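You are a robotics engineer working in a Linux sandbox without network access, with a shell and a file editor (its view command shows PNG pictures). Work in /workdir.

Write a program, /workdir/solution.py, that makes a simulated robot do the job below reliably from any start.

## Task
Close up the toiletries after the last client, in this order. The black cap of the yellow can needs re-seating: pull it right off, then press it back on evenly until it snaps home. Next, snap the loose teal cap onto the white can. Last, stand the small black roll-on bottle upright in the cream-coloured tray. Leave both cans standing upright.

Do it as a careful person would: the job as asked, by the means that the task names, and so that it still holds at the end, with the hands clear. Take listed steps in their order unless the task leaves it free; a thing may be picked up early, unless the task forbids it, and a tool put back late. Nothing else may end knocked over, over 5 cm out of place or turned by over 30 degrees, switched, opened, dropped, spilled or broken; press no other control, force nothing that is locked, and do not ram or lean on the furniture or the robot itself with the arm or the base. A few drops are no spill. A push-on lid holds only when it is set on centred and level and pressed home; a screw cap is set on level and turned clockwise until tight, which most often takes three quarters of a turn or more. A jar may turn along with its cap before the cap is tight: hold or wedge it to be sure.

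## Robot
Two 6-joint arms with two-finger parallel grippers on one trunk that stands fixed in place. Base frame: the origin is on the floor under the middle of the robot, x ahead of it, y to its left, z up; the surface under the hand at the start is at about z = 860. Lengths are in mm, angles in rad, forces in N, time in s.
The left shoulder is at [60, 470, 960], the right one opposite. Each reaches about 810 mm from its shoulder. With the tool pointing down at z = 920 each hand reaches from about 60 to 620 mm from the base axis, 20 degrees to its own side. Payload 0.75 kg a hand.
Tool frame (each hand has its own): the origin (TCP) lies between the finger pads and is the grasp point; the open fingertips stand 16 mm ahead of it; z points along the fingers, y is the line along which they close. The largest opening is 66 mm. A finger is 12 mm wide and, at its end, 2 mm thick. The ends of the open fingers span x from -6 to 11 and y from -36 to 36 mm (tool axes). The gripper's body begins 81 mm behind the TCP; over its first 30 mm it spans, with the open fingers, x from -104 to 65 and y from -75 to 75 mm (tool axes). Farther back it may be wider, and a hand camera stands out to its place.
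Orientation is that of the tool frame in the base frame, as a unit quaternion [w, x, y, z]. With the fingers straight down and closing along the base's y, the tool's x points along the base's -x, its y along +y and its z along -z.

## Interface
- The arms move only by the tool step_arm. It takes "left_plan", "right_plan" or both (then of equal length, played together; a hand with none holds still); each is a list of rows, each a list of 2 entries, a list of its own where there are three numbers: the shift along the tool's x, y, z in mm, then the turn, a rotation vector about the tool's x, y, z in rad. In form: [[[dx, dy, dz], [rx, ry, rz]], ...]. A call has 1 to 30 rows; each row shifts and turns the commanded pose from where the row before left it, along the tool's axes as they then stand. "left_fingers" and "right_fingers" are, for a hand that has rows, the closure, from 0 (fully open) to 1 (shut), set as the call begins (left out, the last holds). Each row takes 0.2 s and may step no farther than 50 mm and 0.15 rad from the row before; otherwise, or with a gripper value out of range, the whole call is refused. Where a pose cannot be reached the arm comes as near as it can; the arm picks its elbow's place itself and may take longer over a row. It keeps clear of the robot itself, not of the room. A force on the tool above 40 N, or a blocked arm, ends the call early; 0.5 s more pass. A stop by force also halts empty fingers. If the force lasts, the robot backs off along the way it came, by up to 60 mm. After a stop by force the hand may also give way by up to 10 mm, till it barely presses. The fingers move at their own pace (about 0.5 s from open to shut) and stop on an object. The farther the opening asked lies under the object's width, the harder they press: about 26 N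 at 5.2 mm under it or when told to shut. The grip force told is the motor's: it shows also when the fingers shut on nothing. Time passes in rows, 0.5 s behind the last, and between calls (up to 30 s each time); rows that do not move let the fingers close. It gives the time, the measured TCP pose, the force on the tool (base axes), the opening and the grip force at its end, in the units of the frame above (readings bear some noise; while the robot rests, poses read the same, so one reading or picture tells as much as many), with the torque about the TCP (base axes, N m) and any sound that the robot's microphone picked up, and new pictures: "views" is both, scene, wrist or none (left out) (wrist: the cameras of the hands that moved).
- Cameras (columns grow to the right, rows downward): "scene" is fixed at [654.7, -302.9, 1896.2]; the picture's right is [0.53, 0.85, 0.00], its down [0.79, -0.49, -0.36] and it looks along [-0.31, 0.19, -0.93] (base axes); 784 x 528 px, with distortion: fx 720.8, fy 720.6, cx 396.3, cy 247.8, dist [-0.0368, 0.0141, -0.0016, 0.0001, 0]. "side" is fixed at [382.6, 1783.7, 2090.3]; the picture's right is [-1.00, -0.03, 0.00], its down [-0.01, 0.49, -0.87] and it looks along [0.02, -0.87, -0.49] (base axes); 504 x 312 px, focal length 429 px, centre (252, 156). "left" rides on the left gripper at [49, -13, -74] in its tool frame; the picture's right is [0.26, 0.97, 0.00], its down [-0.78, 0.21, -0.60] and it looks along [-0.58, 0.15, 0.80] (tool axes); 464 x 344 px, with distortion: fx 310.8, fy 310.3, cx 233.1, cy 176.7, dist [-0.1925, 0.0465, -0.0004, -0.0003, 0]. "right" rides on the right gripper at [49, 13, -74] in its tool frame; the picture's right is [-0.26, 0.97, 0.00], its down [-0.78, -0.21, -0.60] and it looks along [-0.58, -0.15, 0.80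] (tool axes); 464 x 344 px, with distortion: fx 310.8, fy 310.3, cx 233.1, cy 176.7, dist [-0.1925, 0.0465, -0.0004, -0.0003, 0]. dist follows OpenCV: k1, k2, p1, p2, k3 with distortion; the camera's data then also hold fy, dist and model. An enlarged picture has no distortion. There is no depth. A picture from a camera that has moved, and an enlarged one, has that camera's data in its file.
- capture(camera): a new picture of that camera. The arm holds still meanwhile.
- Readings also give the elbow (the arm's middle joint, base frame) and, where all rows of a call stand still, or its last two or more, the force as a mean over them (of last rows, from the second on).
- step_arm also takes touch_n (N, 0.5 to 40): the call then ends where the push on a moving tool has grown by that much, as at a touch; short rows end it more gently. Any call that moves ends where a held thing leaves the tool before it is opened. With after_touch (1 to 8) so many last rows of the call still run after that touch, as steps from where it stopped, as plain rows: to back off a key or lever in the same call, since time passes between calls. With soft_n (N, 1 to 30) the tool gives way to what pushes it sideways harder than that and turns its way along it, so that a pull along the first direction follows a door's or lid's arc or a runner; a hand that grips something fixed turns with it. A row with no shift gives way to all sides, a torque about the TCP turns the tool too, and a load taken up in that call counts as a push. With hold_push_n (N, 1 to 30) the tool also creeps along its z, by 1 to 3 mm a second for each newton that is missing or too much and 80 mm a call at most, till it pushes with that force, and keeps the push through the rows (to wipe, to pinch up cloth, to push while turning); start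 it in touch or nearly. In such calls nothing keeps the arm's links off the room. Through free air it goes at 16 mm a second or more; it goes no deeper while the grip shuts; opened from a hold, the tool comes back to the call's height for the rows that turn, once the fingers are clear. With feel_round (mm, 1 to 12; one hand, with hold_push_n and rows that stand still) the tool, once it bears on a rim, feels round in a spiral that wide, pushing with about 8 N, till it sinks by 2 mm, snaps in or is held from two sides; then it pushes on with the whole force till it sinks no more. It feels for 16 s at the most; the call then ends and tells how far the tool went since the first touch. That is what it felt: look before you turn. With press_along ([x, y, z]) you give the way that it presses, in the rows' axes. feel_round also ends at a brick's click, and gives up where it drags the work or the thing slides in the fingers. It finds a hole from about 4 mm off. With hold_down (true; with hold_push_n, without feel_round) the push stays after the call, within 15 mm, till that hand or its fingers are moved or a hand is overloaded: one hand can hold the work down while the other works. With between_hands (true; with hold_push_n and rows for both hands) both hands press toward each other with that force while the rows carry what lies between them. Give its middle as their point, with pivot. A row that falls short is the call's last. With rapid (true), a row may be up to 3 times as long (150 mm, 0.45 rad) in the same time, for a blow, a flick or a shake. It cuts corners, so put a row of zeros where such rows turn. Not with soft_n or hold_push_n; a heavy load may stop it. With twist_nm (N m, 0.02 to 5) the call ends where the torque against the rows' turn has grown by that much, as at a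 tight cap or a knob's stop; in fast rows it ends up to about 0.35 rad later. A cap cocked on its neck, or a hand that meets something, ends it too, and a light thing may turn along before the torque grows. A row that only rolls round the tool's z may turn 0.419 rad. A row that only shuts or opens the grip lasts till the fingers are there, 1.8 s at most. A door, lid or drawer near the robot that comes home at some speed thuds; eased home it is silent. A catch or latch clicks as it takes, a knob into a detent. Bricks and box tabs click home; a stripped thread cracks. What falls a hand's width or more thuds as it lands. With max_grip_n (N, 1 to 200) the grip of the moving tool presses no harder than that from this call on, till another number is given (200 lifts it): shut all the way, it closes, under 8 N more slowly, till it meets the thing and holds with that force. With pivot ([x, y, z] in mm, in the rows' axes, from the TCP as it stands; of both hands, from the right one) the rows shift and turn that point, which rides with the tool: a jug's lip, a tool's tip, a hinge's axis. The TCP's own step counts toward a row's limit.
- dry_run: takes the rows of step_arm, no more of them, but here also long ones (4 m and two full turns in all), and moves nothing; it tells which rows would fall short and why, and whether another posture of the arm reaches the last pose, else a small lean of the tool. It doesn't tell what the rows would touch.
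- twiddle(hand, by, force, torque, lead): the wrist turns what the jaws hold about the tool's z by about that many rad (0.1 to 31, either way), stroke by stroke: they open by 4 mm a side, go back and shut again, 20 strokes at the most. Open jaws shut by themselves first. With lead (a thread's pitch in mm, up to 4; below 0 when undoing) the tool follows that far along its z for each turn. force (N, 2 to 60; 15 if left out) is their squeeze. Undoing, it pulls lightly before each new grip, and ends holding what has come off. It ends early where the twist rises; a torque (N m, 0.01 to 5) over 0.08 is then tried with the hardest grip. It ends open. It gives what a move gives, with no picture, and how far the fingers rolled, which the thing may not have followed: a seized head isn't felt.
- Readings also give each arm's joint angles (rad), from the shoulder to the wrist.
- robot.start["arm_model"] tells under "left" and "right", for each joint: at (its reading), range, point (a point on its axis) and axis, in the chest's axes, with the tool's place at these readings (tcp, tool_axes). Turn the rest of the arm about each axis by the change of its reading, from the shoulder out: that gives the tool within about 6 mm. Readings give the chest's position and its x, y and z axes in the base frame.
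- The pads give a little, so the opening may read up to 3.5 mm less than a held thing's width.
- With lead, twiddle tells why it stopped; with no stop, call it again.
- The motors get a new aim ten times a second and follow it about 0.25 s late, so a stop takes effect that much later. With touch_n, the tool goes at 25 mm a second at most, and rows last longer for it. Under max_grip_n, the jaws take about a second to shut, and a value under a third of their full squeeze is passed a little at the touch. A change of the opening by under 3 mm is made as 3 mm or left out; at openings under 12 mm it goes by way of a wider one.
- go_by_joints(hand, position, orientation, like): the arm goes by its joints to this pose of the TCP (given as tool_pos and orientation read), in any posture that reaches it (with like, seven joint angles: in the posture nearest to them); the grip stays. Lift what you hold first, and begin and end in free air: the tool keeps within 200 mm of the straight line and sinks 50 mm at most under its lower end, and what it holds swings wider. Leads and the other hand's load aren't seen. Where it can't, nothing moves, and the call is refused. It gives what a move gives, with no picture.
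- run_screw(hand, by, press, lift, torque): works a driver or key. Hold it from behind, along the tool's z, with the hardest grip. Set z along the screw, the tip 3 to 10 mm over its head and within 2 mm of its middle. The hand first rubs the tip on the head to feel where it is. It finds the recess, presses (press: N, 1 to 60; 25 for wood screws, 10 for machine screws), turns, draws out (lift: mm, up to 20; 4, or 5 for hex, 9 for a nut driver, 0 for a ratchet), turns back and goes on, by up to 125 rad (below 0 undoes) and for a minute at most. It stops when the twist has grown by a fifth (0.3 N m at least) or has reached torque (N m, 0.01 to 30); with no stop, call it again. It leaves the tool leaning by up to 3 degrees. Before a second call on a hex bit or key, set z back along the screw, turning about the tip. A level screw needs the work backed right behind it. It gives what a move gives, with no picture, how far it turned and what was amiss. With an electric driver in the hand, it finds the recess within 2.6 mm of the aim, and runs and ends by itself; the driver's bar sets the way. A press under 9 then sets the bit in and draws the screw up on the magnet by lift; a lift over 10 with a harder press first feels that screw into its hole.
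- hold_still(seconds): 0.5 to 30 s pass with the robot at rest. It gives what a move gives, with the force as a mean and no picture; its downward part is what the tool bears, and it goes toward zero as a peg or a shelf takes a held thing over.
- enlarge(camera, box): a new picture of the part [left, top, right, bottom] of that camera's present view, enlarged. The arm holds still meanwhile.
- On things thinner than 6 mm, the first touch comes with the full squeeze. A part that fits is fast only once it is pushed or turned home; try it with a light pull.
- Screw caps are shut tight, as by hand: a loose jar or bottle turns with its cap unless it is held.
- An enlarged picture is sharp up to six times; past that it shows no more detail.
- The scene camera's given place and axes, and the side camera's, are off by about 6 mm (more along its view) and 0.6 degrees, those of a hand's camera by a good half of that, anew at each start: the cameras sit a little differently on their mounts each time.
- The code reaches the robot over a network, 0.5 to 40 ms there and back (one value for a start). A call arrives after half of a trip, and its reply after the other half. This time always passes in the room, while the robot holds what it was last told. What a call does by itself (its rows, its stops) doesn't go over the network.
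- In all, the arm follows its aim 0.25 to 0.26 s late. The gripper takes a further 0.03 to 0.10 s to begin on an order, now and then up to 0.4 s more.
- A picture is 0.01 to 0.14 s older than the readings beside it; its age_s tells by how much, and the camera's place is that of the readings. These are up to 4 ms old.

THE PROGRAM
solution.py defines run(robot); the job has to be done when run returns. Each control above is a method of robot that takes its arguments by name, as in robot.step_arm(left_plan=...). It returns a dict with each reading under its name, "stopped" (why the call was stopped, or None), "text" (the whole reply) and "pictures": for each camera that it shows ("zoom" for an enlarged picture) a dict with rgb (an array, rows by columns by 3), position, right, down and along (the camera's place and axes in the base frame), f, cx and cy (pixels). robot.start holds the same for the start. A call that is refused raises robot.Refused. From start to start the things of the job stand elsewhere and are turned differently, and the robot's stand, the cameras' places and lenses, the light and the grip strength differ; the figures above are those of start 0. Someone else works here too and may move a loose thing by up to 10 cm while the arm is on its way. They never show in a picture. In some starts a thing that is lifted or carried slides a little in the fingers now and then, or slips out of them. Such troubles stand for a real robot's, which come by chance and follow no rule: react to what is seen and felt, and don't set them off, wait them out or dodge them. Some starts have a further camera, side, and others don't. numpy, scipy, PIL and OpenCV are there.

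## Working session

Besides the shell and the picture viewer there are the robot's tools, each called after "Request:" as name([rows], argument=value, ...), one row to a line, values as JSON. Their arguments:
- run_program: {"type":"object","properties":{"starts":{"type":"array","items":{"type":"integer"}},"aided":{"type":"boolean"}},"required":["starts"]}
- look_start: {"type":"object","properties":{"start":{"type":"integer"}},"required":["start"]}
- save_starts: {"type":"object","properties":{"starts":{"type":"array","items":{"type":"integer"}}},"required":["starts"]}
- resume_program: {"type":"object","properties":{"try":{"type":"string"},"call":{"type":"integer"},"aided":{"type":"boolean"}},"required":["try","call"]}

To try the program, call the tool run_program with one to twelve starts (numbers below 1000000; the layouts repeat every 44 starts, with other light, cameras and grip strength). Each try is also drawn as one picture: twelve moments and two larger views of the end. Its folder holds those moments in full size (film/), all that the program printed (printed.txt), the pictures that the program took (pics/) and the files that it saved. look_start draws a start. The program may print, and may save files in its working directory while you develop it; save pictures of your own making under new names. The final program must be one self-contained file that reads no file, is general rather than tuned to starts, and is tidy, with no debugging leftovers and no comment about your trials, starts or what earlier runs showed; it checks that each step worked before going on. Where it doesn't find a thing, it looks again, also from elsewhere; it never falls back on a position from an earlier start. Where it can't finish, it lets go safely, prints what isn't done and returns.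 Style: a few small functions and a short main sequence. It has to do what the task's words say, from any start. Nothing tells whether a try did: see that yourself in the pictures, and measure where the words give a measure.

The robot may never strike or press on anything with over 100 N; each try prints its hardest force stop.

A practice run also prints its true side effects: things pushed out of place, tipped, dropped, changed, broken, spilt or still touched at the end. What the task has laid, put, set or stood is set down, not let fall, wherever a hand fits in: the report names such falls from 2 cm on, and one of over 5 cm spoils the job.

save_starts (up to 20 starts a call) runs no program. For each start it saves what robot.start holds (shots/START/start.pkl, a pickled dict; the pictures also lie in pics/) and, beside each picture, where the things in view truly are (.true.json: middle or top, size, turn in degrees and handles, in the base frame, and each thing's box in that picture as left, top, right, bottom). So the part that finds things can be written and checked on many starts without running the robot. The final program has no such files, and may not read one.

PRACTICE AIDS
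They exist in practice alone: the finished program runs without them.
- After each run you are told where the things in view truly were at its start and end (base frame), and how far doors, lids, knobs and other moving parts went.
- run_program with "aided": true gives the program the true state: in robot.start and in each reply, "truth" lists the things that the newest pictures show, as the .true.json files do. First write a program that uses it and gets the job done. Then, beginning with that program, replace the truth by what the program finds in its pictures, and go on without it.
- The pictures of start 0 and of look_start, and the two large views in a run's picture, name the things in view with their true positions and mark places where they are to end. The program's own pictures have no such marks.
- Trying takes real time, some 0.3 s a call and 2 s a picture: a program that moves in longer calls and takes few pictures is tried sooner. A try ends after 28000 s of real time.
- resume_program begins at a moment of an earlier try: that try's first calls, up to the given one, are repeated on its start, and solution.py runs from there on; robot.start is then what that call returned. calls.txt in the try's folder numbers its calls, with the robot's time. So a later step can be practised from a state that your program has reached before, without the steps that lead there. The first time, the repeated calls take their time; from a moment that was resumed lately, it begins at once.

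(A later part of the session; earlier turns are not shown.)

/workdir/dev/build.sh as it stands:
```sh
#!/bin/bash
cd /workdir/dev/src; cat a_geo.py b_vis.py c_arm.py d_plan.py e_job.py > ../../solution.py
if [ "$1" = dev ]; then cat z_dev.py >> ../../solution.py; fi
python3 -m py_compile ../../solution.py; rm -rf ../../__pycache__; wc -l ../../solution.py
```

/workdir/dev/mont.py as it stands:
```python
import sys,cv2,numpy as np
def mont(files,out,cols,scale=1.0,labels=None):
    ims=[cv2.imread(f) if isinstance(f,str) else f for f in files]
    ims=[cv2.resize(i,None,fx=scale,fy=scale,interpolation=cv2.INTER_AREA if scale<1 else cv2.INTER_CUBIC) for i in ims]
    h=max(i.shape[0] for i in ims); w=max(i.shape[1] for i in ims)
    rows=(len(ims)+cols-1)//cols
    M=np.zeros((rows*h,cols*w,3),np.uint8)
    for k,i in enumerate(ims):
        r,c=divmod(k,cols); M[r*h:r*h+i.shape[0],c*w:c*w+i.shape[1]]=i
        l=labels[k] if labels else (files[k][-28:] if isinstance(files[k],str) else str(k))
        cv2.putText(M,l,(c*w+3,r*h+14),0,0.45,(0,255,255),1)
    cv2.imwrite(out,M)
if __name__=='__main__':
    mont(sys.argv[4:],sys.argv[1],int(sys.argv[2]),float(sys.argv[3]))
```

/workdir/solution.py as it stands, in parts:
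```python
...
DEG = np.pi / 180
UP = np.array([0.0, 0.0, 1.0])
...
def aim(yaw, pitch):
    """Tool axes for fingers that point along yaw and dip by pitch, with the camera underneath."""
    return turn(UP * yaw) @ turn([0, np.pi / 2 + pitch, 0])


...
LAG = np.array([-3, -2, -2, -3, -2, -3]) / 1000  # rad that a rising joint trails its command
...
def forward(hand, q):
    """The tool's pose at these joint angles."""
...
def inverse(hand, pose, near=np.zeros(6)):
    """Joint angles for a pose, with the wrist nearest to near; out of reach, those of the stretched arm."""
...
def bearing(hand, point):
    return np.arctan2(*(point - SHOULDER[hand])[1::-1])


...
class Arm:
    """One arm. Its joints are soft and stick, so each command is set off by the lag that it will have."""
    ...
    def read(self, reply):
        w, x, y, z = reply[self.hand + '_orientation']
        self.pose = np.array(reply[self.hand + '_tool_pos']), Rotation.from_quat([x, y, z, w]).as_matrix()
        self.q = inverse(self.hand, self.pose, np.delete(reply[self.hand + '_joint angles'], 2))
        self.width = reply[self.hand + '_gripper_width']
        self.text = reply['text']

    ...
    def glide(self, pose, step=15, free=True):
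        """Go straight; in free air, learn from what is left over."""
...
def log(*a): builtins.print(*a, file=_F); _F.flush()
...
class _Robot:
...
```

```bash
cd /workdir; cat runs/011_start2/out.txt | cut -c1-200; python3 dev/mont.py /tmp/m1.png 5 0.5 runs/011_start2/d*.jpg
```

```text
      TRUE Y(511,-78,z860,t0) W(506,45,z860,t0) Ro(262,-512,z860,t0) Bc(511,-78,z1011,t0) Tr(496,-322,z860,t0) Tc(390,130,z860,t0)
  1 _j.jump                t=3 l [  59.2  218.3 1148.8] q5=1.85 F=[ 0. -3.  9.] w=66.0 e=[-0.8 -1.7 -1.2]
  2 _j.jump                t=4 r [  60.8 -217.5 1148.1] q5=1.85 F=[ 0. 12.  9.] w=66.0 e=[ 0.8  2.5 -1.9]
   SURVEY yellow can* [518. -86.] 0.60 | teal cap [396. 120.] 0.63 | tray [ 509. -333.] 0.77 | roll-on [ 273. -518.] 0.48 | white can [514.  38.] 0.43 |
   PLAN hold (23.3 ((right h100/y20/p12 [-80.  20.   0.] 0.5 20) h24/y-65/p42))
  4 _j.jump                t=16 r [ 433.9 -117.9 1144.3] q5=-0.63 F=[-0. -1.  4.] w=66.0 e=[ 0.3 -1.2 -3.8]
  5 _j.jump                t=18 r [ 434.1 -117.3  988.4] q5=-0.78 F=[1. 2. 6.] w=66.0 e=[ 0.5 -0.6 -1.6]
      SEE d00 yellow can s=0.70 top=[ 507.7  -67.3 1036.1] d=[-10.4  18.6   1.1] tilt=[-1.7  1.1]
  7 _g.glide               t=20 r [467.2 -84.3 970.3] q5=-0.77 F=[ -8. -10.   3.] w=66.0 e=[-0.4 -0.4 -2.8] r=0.5
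      SEE d01 yellow can s=0.72 top=[ 506.2  -68.  1035.1] d=[-1.5 -0.6 -0.9] tilt=[-1.7  1.3]
  9 _g.glide               t=21 r [497.2 -73.5 960.9] q5=-0.73 F=[-10. -11.   3.] w=66.0 e=[-0.   0.2 -1.3] r=0.7
      SEE d02 yellow can s=0.68 top=[ 507.4  -68.6 1035.9] d=[ 1.2 -0.6  0.8] tilt=[-1.8  1.4]
 11 _g.glide               t=22 r [509.9 -70.  960.7] q5=-0.72 F=[-9. -9.  3.] w=66.0 e=[ 0.1  0.5 -0.3] r=0.2
 12 take.fingers           t=24 r [510.5 -69.5 960.8] q5=-0.72 F=[-6. -6.  4.] w=46.9
      SEE d03 yellow can s=0.69 top=[ 507.2  -68.5 1034.9] d=[-0.2  0.1 -1. ] tilt=[-1.8  1.5]
 14 _g.glide               t=25 r [510.2 -69.8 983.6] q5=-0.68 F=[ 1.  1. -3.] w=46.5 e=[-0.3 -0.3  2.8] r=0.4
 15 _g.glide               t=27 r [433.8 -51.  983.7] q5=-0.75 F=[10. 13.  0.] w=46.3 e=[ 3.4 -1.6  2.9] r=0.7
 16 _g.glide               t=28 r [433.5 -50.8 983.5] q5=-0.78 F=[ 3. -3. 13.] w=46.3 e=[ 3.1 -1.4 14.7] r=2.2
 17 _g.glide               t=30 r [433.7 -49.4 983.4] q5=-0.82 F=[-1. -7. 30.] w=46.1 e=[ 3.3 -0.  32.6] r=3.8
 18 touch_down.relax       t=31 r [433.8 -49.6 983.4] q5=-0.82 F=[4. 3. 5.] w=46.1
 19 _j.jump                t=32 l [ 400.5   15.4 1144.9] q5=0.92 F=[-13.  13.  -8.] w=66.0 e=[ 0.7 -0.1 -3.9]
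 20 _j.jump                t=33 l [ 400.3   14.8 1064.5] q5=0.65 F=[ 15. -17.   4.] w=66.0 e=[ 0.5 -0.7 -0.5]
      TRUE Y(434,-58,z860,t1) Bc(435,-57,z1011,t1)
      SEE d04 yellow can s=0.74 top=[ 437.9  -54.1 1037.4] d=[-0.3 11.8  2.4] tilt=[3.5 1.6]
 22 _g.glide               t=35 l [ 421.2  -11.1 1044.8] q5=0.69 F=[-14.  16.  -6.] w=66.0 e=[-0.   1.2 -4.6] r=0.5
      SEE d05 yellow can s=0.70 top=[ 438.6  -54.5 1037.8] d=[ 0.7 -0.4  0.5] tilt=[3.  1.3]
 24 _g.glide               t=37 l [ 433.3  -43.5 1037.8] q5=0.72 F=[-14.  19.  -6.] w=66.0 e=[-0.8 -0.1 -2. ] r=0.4
      TRUE Y(434,-59,z860,t1) Bc(434,-58,z1011,t1)
      SEE d06 yellow can s=0.66 top=[ 437.7  -53.  1037.2] d=[-0.9  1.5 -0.7] tilt=[3.  1.3]
 26 _g.glide               t=38 l [ 437.9  -53.  1036.7] q5=0.73 F=[-16.  20.  -7.] w=66.0 e=[ 0.2 -0.  -0.5] r=0.4
 27 take.fingers           t=39 l [ 437.9  -54.4 1036.2] q5=0.73 F=[-1.  1.  6.] w=56.6
      TRUE Bc(435,-58,z1011,t1)
      SEE d07 yellow can s=0.68 top=[ 437.6  -53.1 1037.2] d=[-0.1 -0.1 -0. ] tilt=[3.  1.3]
 29 eat_black_cap.pull_off t=40 l [ 439.   -55.3 1043.3] q5=0.72 F=[-1.  1. -6.] w=56.6 r [433.9 -49.9 983.1] q5=-0.81 F=[ 1.  1. 20.] w=46.1 heard: pop
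 30 eat_black_cap.pull_off t=41 r [433.8 -49.9 983.1] q5=-0.81 F=[ 3. -0. 18.] w=46.1
 31 _g.glide               t=42 l [ 438.8  -54.6 1095.5] q5=0.92 F=[-19.  22. -11.] w=56.6 e=[ 0.9 -0.2 -0.7] r=0.4
 32 _g.glide               t=44 l [ 437.9  -56.1 1056.8] q5=0.78 F=[ 19. -24.   6.] w=56.6 e=[ 0.  -1.7  3.6] r=0.7
 33 _g.glide               t=44 l [ 437.3  -53.4 1054.2] q5=0.79 F=[ 14. -17.   0.] w=56.6 e=[-0.6  1.   1. ] r=0.3
      TRUE Y(434,-59,z860,t0) Bc(434,-57,z1029,t0)
      SEE d08 black cap s=0.72 top=[ 437.5  -53.2 1055.4] d=[ 0.5 -1.1  0.2] tilt=[3.  1.1]
      SEE d09 yellow can s=0.79 top=[ 435.   -53.9 1018.2] d=[-1.6 -0.3  1. ] tilt=[3.  1.3]
 35 _g.glide               t=45 l [ 435.4  -54.9 1045.9] q5=0.75 F=[ 21. -23.   6.] w=56.6 e=[-0.4 -1.2  1. ] r=0.5
      TRUE Bc(432,-59,z1021,t1)
      SEE d10 black cap s=0.69 top=[ 435.7  -54.7 1047.1] d=[ 0. -0.  0.] tilt=[2.8 1.8]
      SEE d11 yellow can s=0.81 top=[ 435.5  -53.7 1017.7] d=[ 0.5  0.2 -0.4] tilt=[3.  1.3]
 37 _g.glide               t=47 l [ 437.1  -54.6 1037.3] q5=0.73 F=[ 3. -4.  8.] w=56.6 e=[ 0.8 -1.1  0.8] r=0.3
 38 reseat_black_cap.seat  t=48 l [ 436.8  -54.6 1037. ] q5=0.74 F=[ 1. -2.  8.] w=56.6
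 39 reseat_black_cap.seat  t=48 l [ 436.6  -54.4 1036.9] q5=0.74 F=[ 11. -14.  17.] w=56.6
 40 reseat_black_cap.seat  t=49 l [ 436.3  -54.1 1036.5] q5=0.74 F=[ 13. -15.  20.] w=56.6
 41 reseat_black_cap.seat  t=50 l [ 435.   -53.5 1036. ] q5=0.75 F=[ 18. -23.  28.] w=56.6 heard: snap
 42 release.relax          t=51 l [ 434.6  -53.  1036.1] q5=0.75 F=[-10.  11. -10.] w=56.6
 43 release.fingers        t=53 l [ 434.6  -52.8 1036.4] q5=0.75 F=[-7.  6. -4.] w=66.0
 44 _g.glide               t=54 l [ 415.6   -6.  1085.6] q5=0.81 F=[ 15. -18.   4.] w=66.0 e=[ 0.4 -0.4  1.3] r=0.4
 45 _j.jump                t=56 l [ 417.3   -5.8 1145. ] q5=1.03 F=[-17.  17. -14.] w=66.0 e=[ 1.7  0.2 -5. ]
 46 _j.jump                t=57 l [  60.7  217.  1148.3] q5=1.86 F=[  0. -13.   9.] w=66.0 e=[ 0.7 -3.  -1.7]
 47 _g.glide               t=58 r [429.6 -48.1 984.4] q5=-0.76 F=[-0. -1. -7.] w=46.1 e=[ -4.2   1.8 -18.7] r=2.5
 48 _g.glide               t=60 r [500.8 -66.  982.9] q5=-0.77 F=[-8. -8.  5.] w=46.1 e=[-4.2  6.5  2.3] r=0.9
 49 _g.glide               t=61 r [501.7 -67.  982.8] q5=-0.80 F=[ 2.  7. 13.] w=46.0 e=[-3.3  5.5 14.2] r=2.1
 50 _g.glide               t=63 r [503.2 -67.3 982.5] q5=-0.83 F=[-2.  6. 26.] w=46.0 e=[-1.8  5.2 31.9] r=3.9
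 51 touch_down.relax       t=64 r [503.2 -67.3 982.6] q5=-0.83 F=[2. 6. 2.] w=45.9
 52 release.relax          t=65 r [503.2 -67.3 982.6] q5=-0.83 F=[2. 5. 3.] w=45.9
 53 release.fingers        t=67 r [503.1 -67.4 982.4] q5=-0.83 F=[ 1.  2. -1.] w=65.9
 54 _g.glide               t=69 r [440.7 -98.3 976.4] q5=-0.95 F=[ 9. 11. -8.] w=65.9 e=[  3.   -6.3 -10.3] r=1.8
 55 _j.jump                t=70 r [ 440.8  -99.4 1150.6] q5=-0.69 F=[ 0.  1. -8.] w=65.9 e=[ 0.1 -1.1  0.6]
 56 _j.jump                t=74 r [  60.3 -218.4 1149.1] q5=1.86 F=[ 2.  3. -6.] w=65.9 e=[ 0.3  1.6 -0.9]
      TRUE Y(495,-75,z860,t0)
   SURVEY yellow can* [504. -82.] 0.61 | teal cap [396. 119.] 0.63 | tray [ 508. -331.] 0.77 | roll-on [ 273. -518.] 0.48 | white can [514.  38.] 0.43 |
   PLAN transfer (27.2 (left h25/y-66/p42 h25/y-44/p42))
 58 _j.jump                t=81 l [ 359.6  201.3 1148. ] q5=0.98 F=[ 1. -2.  8.] w=66.0 e=[ 0.1 -0.1 -0.3]
 59 _j.jump                t=84 l [359.  201.3 914.4] q5=-0.48 F=[ 0. -2.  5.] w=66.0 e=[-0.5 -0.1 -0.6]
      TRUE Bc(495,-75,z1011,t0)
      SEE d12 teal cap s=0.83 top=[404.3 134.6 888.4] d=[ 8.6 15.5  4.4] tilt=[1.4 1.8]
 61 _g.glide               t=86 l [385.9 176.2 901.1] q5=-0.49 F=[-11.   7.   3.] w=66.0 e=[-1.5 -0.1 -0.3] r=0.4
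      SEE d13 teal cap s=0.76 top=[403.1 134.9 888.2] d=[-1.1  0.4 -0.2] tilt=[1.2 1.7]
 63 _g.glide               t=87 l [398.9 147.2 890.3] q5=-0.45 F=[-11.   9.   4.] w=66.0 e=[ 0.3  1.1 -0.9] r=0.3
      SEE d14 teal cap s=0.74 top=[401.6 135.1 887.6] d=[-1.5  0.2 -0.6] tilt=[1.2 1.7]
 65 _g.glide               t=88 l [400.6 134.8 887.9] q5=-0.43 F=[-10.  10.   4.] w=66.0 e=[-1.  -0.3 -0.7] r=0.8
 66 take.fingers           t=89 l [401.3 134.1 887.9] q5=-0.43 F=[-10.   8.   4.] w=53.0
      SEE d15 teal cap s=0.75 top=[400.9 134.9 887.2] d=[-0.7 -0.2 -0.4] tilt=[1.2 1.7]
 68 _g.glide               t=91 l [401.3 134.1 927.6] q5=-0.45 F=[ -1.   0. -10.] w=53.0 e=[ 0.   0.  -0.3] r=0.2
Traceback (most recent call last):
  File "solution.py", line 943, in run
    try: _run(_Robot(robot))
         ~~~~^^^^^^^^^^^^^^^
  File "solution.py", line 868, in run
    fit_teal_cap(cell)
    ~~~~~~~~~~~~^^^^^^
  File "solution.py", line 837, in fit_teal_cap
    travel(arm, short_of(place_pose(arm.load, on_top(can).foot, UP, place.yaw), *SEATING[0]), cell.obstacles())
    ~~~~~~^^^^^^^^^^^^^^^^^^^^^^^^^^^^^^^^^^^^^^^^^^^^^^^^^^^^^^^^^^^^^^^^^^^^^^^^^^^^^^^^^^^^^^^^^^^^^^^^^^^^^
  File "solution.py", line 683, in travel
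    arm.jump(pose)
    ~~~~~~~~^^^^^^
  File "solution.py", line 926, in _j
    _jump(self, pose, *a, **k); _F.seek(_F.tell() - 1); log(f' e={self.pose[0] - pose[0]}')
    ~~~~~^^^^^^^^^^^^^^^^^^^^^
  File "solution.py", line 434, in jump
    reply = self.robot.go_by_joints(hand=self.hand, position=p.tolist(), orientation=[w, x, y, z],
  File "solution.py", line 895, in call
    r = getattr(s.r, name)(**kw); _N[0] += 1
Refused: it found no way there; nothing moved

cpu 19
```

View /tmp/m1.png

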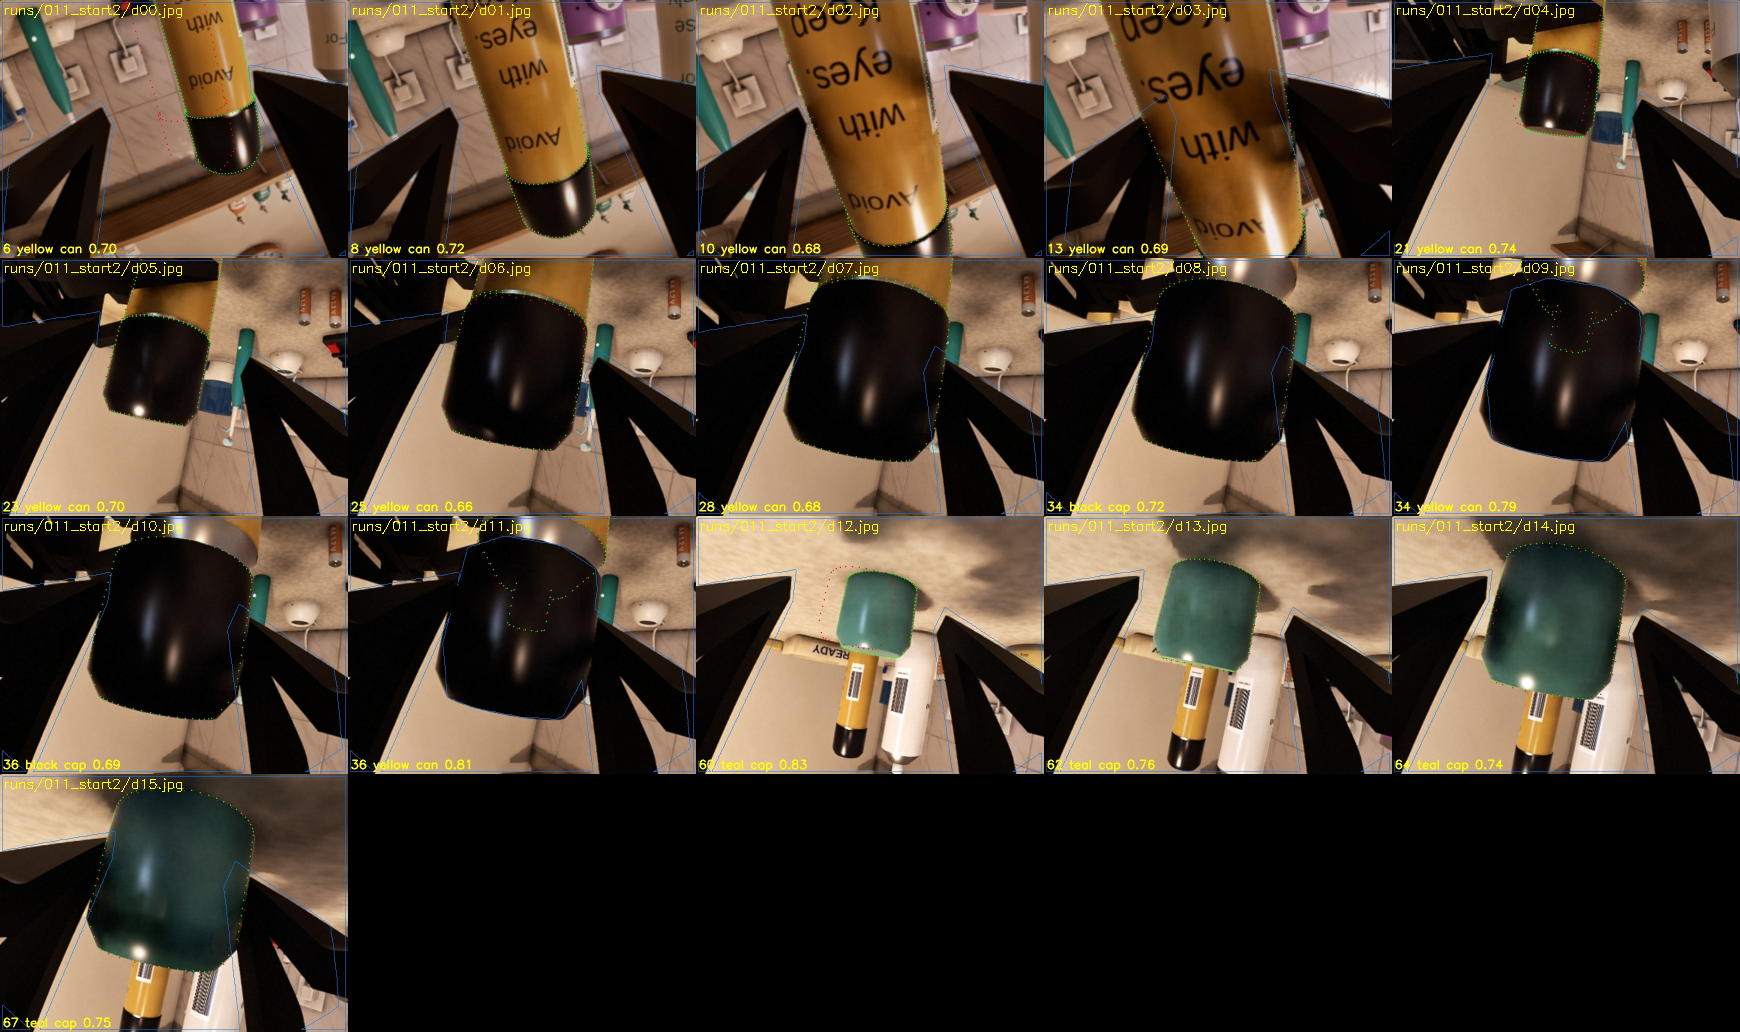

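```bash
cd /workdir; cat > dev/src/x1.py <<'E'

def run(robot):
    robot=_Robot(robot)
    a=Arm.__new__(Arm); a.robot=robot; a.hand='left'; a.read(robot.start); a.command=a.pose; a.lag=LAG; a.load=None
    p0,R0=a.pose; log(a.q)
    def t(name,pose,like=True):
        q=inverse('left',pose); p,R=pose; x,y,z,w=Rotation.from_matrix(R).as_quat().tolist()
        try:
            r=robot.go_by_joints(hand='left',position=p.tolist(),orientation=[w,x,y,z],**(dict(like=np.insert(q,2,0).tolist()) if like else {})); log(name,'ok',q,r['left_joint angles']); a.read(r); a.command=pose; return True
        except robot.Refused as e: log(name,'REFUSED',q,e)
    for dz in (160,190,220,250):
        if t(f'up{dz}',(p0+dz*UP,R0)): break
    t('down',(p0,R0))
    t('planar',(p0+160*UP,aim(bearing('left',p0),42*DEG)))
    t('down',(p0,R0))
    t('nolike',(p0+160*UP,R0),False)
    t('down',(p0,R0))
    t('up40',(p0+40*UP,R0))
    t('up160',(p0+160*UP,R0))
E
dev/build.sh dev; cat dev/src/x1.py >> solution.py; sed -n 10,18p runs/011_start2/calls.txt; tail -3 runs/011_start2/calls.txt
```

```text
946 ../../solution.py
10 21.2 s capture
11 22.4 s step_arm
12 23.9 s step_arm
13 23.9 s capture
14 25.1 s step_arm
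15 26.9 s step_arm
16 27.8 s step_arm
17 29.7 s step_arm
18 30.6 s step_arm
66 89.4 s step_arm
67 89.4 s capture
68 90.7 s step_arm
```

Request:
resume_program(try="011_start2", call=68, aided=true)

```text
start 2: the program ran to its end; ended at 92 s after 11 calls; force stops 0; side effects: dry shampoo/cap is still touched; picture: runs/012_start2/film.png
truly, at the start (base frame, mm): mousse can middle [511.0, -78.0, 950.0], turned 68.0 degrees; dry shampoo can middle [506.0, 45.0, 950.0], turned 116.0 degrees; roll on bottle middle [262.0, -512.0, 904.0], turned -151.0 degrees; sorting tray top [496.0, -322.0, 864.0], turned -178.0 degrees; mousse cap middle [511.0, -78.0, 1035.0], turned 68.0 degrees; sorting tray middle [496.0, -322.0, 882.0], turned -178.0 degrees; pumice stone middle [580.0, 590.0, 872.0], turned -75.0 degrees; teal gel nail stand middle [580.0, 350.0, 873.0], turned -90.0 degrees; dry shampoo cap middle [390.0, 130.0, 884.0], turned -90.0 degrees; red gel nail stand middle [630.0, 450.0, 873.0], turned -90.0 degrees
truly, at the end (base frame, mm): mousse can middle [495.0, -75.0, 950.0], turned 86.0 degrees; dry shampoo can middle [506.0, 45.0, 950.0], turned 116.0 degrees; roll on bottle middle [262.0, -512.0, 904.0], turned -151.0 degrees; sorting tray top [496.0, -322.0, 864.0], turned -178.0 degrees; dry shampoo cap middle [394.0, 131.0, 1057.0], turned -89.0 degrees; mousse cap middle [495.0, -75.0, 1035.0], turned 86.0 degrees; wax tin middle [620.0, 150.0, 895.0], turned -90.0 degrees; nail polish bottle middle [610.0, 250.0, 896.0], turned -70.0 degrees; rechargeable battery middle [630.0, -12.0, 885.0], turned -90.0 degrees; rechargeable battery middle [650.0, 20.0, 885.0], turned -90.0 degrees; teal gel nail stand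 middle [580.0, 350.0, 873.0], turned -90.0 degrees; rechargeable battery middle [650.0, -44.0, 885.0], turned -90.0 degrees; nail polish bottle middle [670.0, 270.0, 896.0], turned -90.0 degrees; rechargeable battery middle [630.0, -76.0, 885.0], turned -90.0 degrees; wax warmer dial middle [723.0, 140.0, 903.0], turned to 0.0 degrees (shut 0.0, open 240.0); battery drawer middle [557.0, 180.0, 672.0], slid to 0.0 (shut 0.0, open 400.0)
truly, parts that move: battery charger switch turns from 0 (shut) to 20 (open) degrees: 0 at the start, 0 to 0 on the way, 0 at the end; wax warmer dial turns from 0 (shut) to 240 (open) degrees: 0 at the start, 0 to 0 on the way, 0 at the end; battery drawer slides from 0 (shut) to 400 (open) mm: 0 at the start, 0 to 0 on the way, 0 at the end
```

```bash
cd /workdir; cat runs/012_start2/out.txt | cut -c1-200; python3 dev/mont.py /tmp/m1.png 3 0.7 runs/011_start2/film/0[2-7]*.png; ls runs/011_start2/film
```

```text
      TRUE Y(495,-75,z860,t0) W(506,45,z860,t0) Ro(262,-512,z860,t0) Tc(390,130,z899,t1) Bc(495,-75,z1011,t0)
[ 0.6  0.2  2.1 -1.8 -0.4  1.5]
up160 REFUSED [ 0.6 -0.   1.8  0.6  0.8 -0.9] it found no way there; nothing moved
up190 REFUSED [ 0.6 -0.   1.7  0.6  0.8 -0.8] it found no way there; nothing moved
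up220 REFUSED [ 0.6 -0.   1.6  0.5  0.9 -0.7] it found no way there; nothing moved
up250 REFUSED [ 0.6 -0.   1.5  0.5  1.  -0.6] it found no way there; nothing moved
down REFUSED [ 0.6  0.2  2.1  1.3  0.4 -1.6] it found no way there; nothing moved
planar REFUSED [ 0.8 -0.1  1.8 -0.   0.6 -0. ] it found no way there; nothing moved
down REFUSED [ 0.6  0.2  2.1  1.3  0.4 -1.6] it found no way there; nothing moved
  1 _run_code.t            t=92 l [ 400.8  131.8 1063.3] q5=-0.76 F=[ -0.  -2. -11.] w=53.0
nolike ok [ 0.6 -0.   1.8  0.6  0.8 -0.9] [0.607, -0.002, 0.0, 1.773, -2.496, -0.759, 2.281]
down REFUSED [ 0.6  0.2  2.1  1.3  0.4 -1.6] it found no way there; nothing moved
up40 REFUSED [ 0.6  0.1  2.   1.1  0.5 -1.4] it found no way there; nothing moved
up160 REFUSED [ 0.6 -0.   1.8  0.6  0.8 -0.9] it found no way there; nothing moved
00_0s.png
01_4s.png
02_22s.png
03_28s.png
04_39s.png
05_44s.png
06_54s.png
07_60s.png
08_73s.png
09_73s.png
10_87s.png
11_91s.png
```

View /tmp/m1.png

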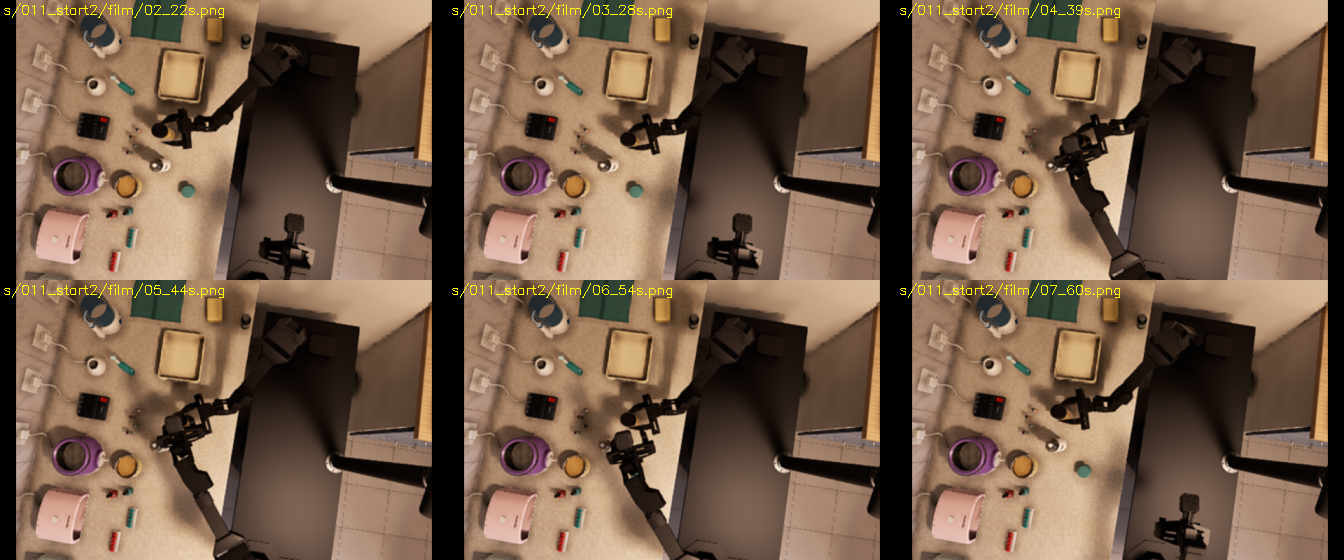

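```bash
cd /workdir; cat > dev/src/x1.py <<'E'

def run(robot):
    robot=_Robot(robot)
    a=Arm.__new__(Arm); a.robot=robot; a.hand='right'; a.read(robot.start); a.command=a.pose; a.lag=LAG; a.load=None
    a.command=forward('right',a.q-LAG)
    p0,R0=a.pose
    for dz in (10,20,30,45,60,60,30,15):
        a.glide((p0+dz*UP,R0),free=False); robot.capture(camera='right')
E
dev/build.sh dev; cat dev/src/x1.py >> solution.py; python3 dev/mont.py /tmp/m1.png 2 1 runs/011_start2/pics/013_right.png runs/011_start2/pics/021_left.png
```

```text
946 ../../solution.py[ WARN:0@0.036] global loadsave.cpp:275 findDecoder imread_('runs/011_start2/pics/013_right.png'): can't open/read file: check file path/integrity
[ WARN:0@0.037] global loadsave.cpp:275 findDecoder imread_('runs/011_start2/pics/021_left.png'): can't open/read file: check file path/integrity
Traceback (most recent call last):
  File "/workdir/dev/mont.py", line 14, in <module>
    mont(sys.argv[4:],sys.argv[1],int(sys.argv[2]),float(sys.argv[3]))
    ~~~~^^^^^^^^^^^^^^^^^^^^^^^^^^^^^^^^^^^^^^^^^^^^^^^^^^^^^^^^^^^^^^
  File "/workdir/dev/mont.py", line 4, in mont
    ims=[cv2.resize(i,None,fx=scale,fy=scale,interpolation=cv2.INTER_AREA if scale<1 else cv2.INTER_CUBIC) for i in ims]
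         ~~~~~~~~~~^^^^^^^^^^^^^^^^^^^^^^^^^^^^^^^^^^^^^^^^^^^^^^^^^^^^^^^^^^^^^^^^^^^^^^^^^^^^^^^^^^^^^^^
cv2.error: OpenCV(4.12.0) /io/opencv/modules/imgproc/src/resize.cpp:4208: error: (-215:Assertion failed) !ssize.empty() in function 'resize'
```

Request:
resume_program(try="011_start2", call=13, aided=true)

```text
start 2: the program ran to its end; ended at 31 s after 16 calls; force stops 0; side effects: mousse is still touched; picture: runs/013_start2/film.png
truly, at the start (base frame, mm): mousse can middle [511.0, -78.0, 950.0], turned 68.0 degrees; dry shampoo can middle [506.0, 45.0, 950.0], turned 116.0 degrees; roll on bottle middle [262.0, -512.0, 904.0], turned -151.0 degrees; sorting tray top [496.0, -322.0, 864.0], turned -178.0 degrees; mousse cap middle [511.0, -78.0, 1035.0], turned 68.0 degrees; sorting tray middle [496.0, -322.0, 882.0], turned -178.0 degrees; pumice stone middle [580.0, 590.0, 872.0], turned -75.0 degrees; teal gel nail stand middle [580.0, 350.0, 873.0], turned -90.0 degrees; dry shampoo cap middle [390.0, 130.0, 884.0], turned -90.0 degrees; red gel nail stand middle [630.0, 450.0, 873.0], turned -90.0 degrees
truly, at the end (base frame, mm): mousse can middle [513.0, -78.0, 950.0], turned 67.0 degrees; dry shampoo can middle [506.0, 45.0, 950.0], turned 116.0 degrees; roll on bottle middle [262.0, -512.0, 904.0], turned -151.0 degrees; sorting tray top [496.0, -322.0, 864.0], turned -178.0 degrees; mousse cap middle [513.0, -78.0, 1036.0], turned 67.0 degrees; rechargeable battery middle [630.0, -76.0, 885.0], turned -90.0 degrees; rechargeable battery middle [630.0, -12.0, 885.0], turned -90.0 degrees; rechargeable battery middle [650.0, -44.0, 885.0], turned -90.0 degrees; rechargeable battery middle [650.0,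 20.0, 885.0], turned -90.0 degrees; electric toothbrush middle [700.0, -230.0, 971.0], turned -90.0 degrees; dry shampoo cap middle [390.0, 130.0, 884.0], turned -90.0 degrees; wax tin middle [620.0, 150.0, 895.0], turned -90.0 degrees; sorting tray middle [496.0, -322.0, 882.0], turned -178.0 degrees; battery charger switch middle [782.0, -94.0, 880.0], turned to 0.0 degrees (shut 0.0, open 20.0); wax warmer dial middle [723.0, 140.0, 903.0], turned to 0.0 degrees (shut 0.0, open 240.0); battery charger middle [822.0, -60.0, 874.0], turned -90.0 degrees
truly, parts that move: battery charger switch turns from 0 (shut) to 20 (open) degrees: 0 at the start, 0 to 0 on the way, 0 at the end; wax warmer dial turns from 0 (shut) to 240 (open) degrees: 0 at the start, 0 to 0 on the way, 0 at the end
```

```bash
cd /workdir; cat runs/013_start2/out.txt | cut -c1-200
```

```text
      TRUE Y(511,-78,z860,t0) W(506,45,z860,t0) Ro(262,-512,z860,t0) Bc(511,-78,z1011,t0) Tc(390,130,z860,t0) Tr(496,-322,z860,t0)
  1 _g.glide               t=25 r [511.9 -68.9 976.7] q5=-0.70 F=[-2.  2. -9.] w=47.8 e=[1.6 0.6 5.9] r=0.7
      TRUE Y(512,-77,z860,t0) Bc(512,-77,z1011,t0)
  3 _g.glide               t=26 r [511.4 -69.2 982.1] q5=-0.69 F=[ 7. 10. -9.] w=46.5 e=[1.1 0.3 1.3] r=0.1
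      TRUE Y(511,-78,z862,t1) Bc(512,-77,z1013,t1)
  5 _g.glide               t=27 r [512.3 -68.6 993.4] q5=-0.67 F=[ -1.   0. -12.] w=46.5 e=[2.  0.9 2.6] r=0.6
      TRUE Y(512,-76,z874,t0) Bc(513,-76,z1025,t0)
  7 _g.glide               t=27 r [ 512.1  -68.9 1008.7] q5=-0.65 F=[ -0.   0. -11.] w=46.5 e=[1.8 0.6 2.9] r=0.6
      TRUE Y(512,-77,z889,t0) Bc(512,-76,z1040,t0)
  9 _g.glide               t=28 r [ 512.   -69.4 1023.1] q5=-0.63 F=[  0.   0. -11.] w=46.5 e=[1.7 0.1 2.3] r=0.6
      TRUE Y(512,-77,z903,t0) Bc(512,-77,z1054,t0)
 11 _g.glide               t=29 r [ 511.9  -69.8 1023.3] q5=-0.63 F=[10. 12. -8.] w=46.5 e=[ 1.6 -0.3  2.5] r=0.6
      TRUE Y(512,-77,z903,t1) Bc(512,-77,z1054,t1)
 13 _g.glide               t=30 r [512.5 -69.8 993.8] q5=-0.68 F=[2. 2. 4.] w=46.5 e=[ 2.2 -0.3  3. ] r=0.9
      TRUE Y(513,-78,z874,t0) Bc(513,-77,z1025,t0)
 15 _g.glide               t=31 r [513.3 -69.7 979.9] q5=-0.70 F=[1. 2. 4.] w=46.5 e=[ 3.  -0.2  4.1] r=0.9
      TRUE Y(513,-78,z860,t0) Bc(513,-78,z1011,t0)
```

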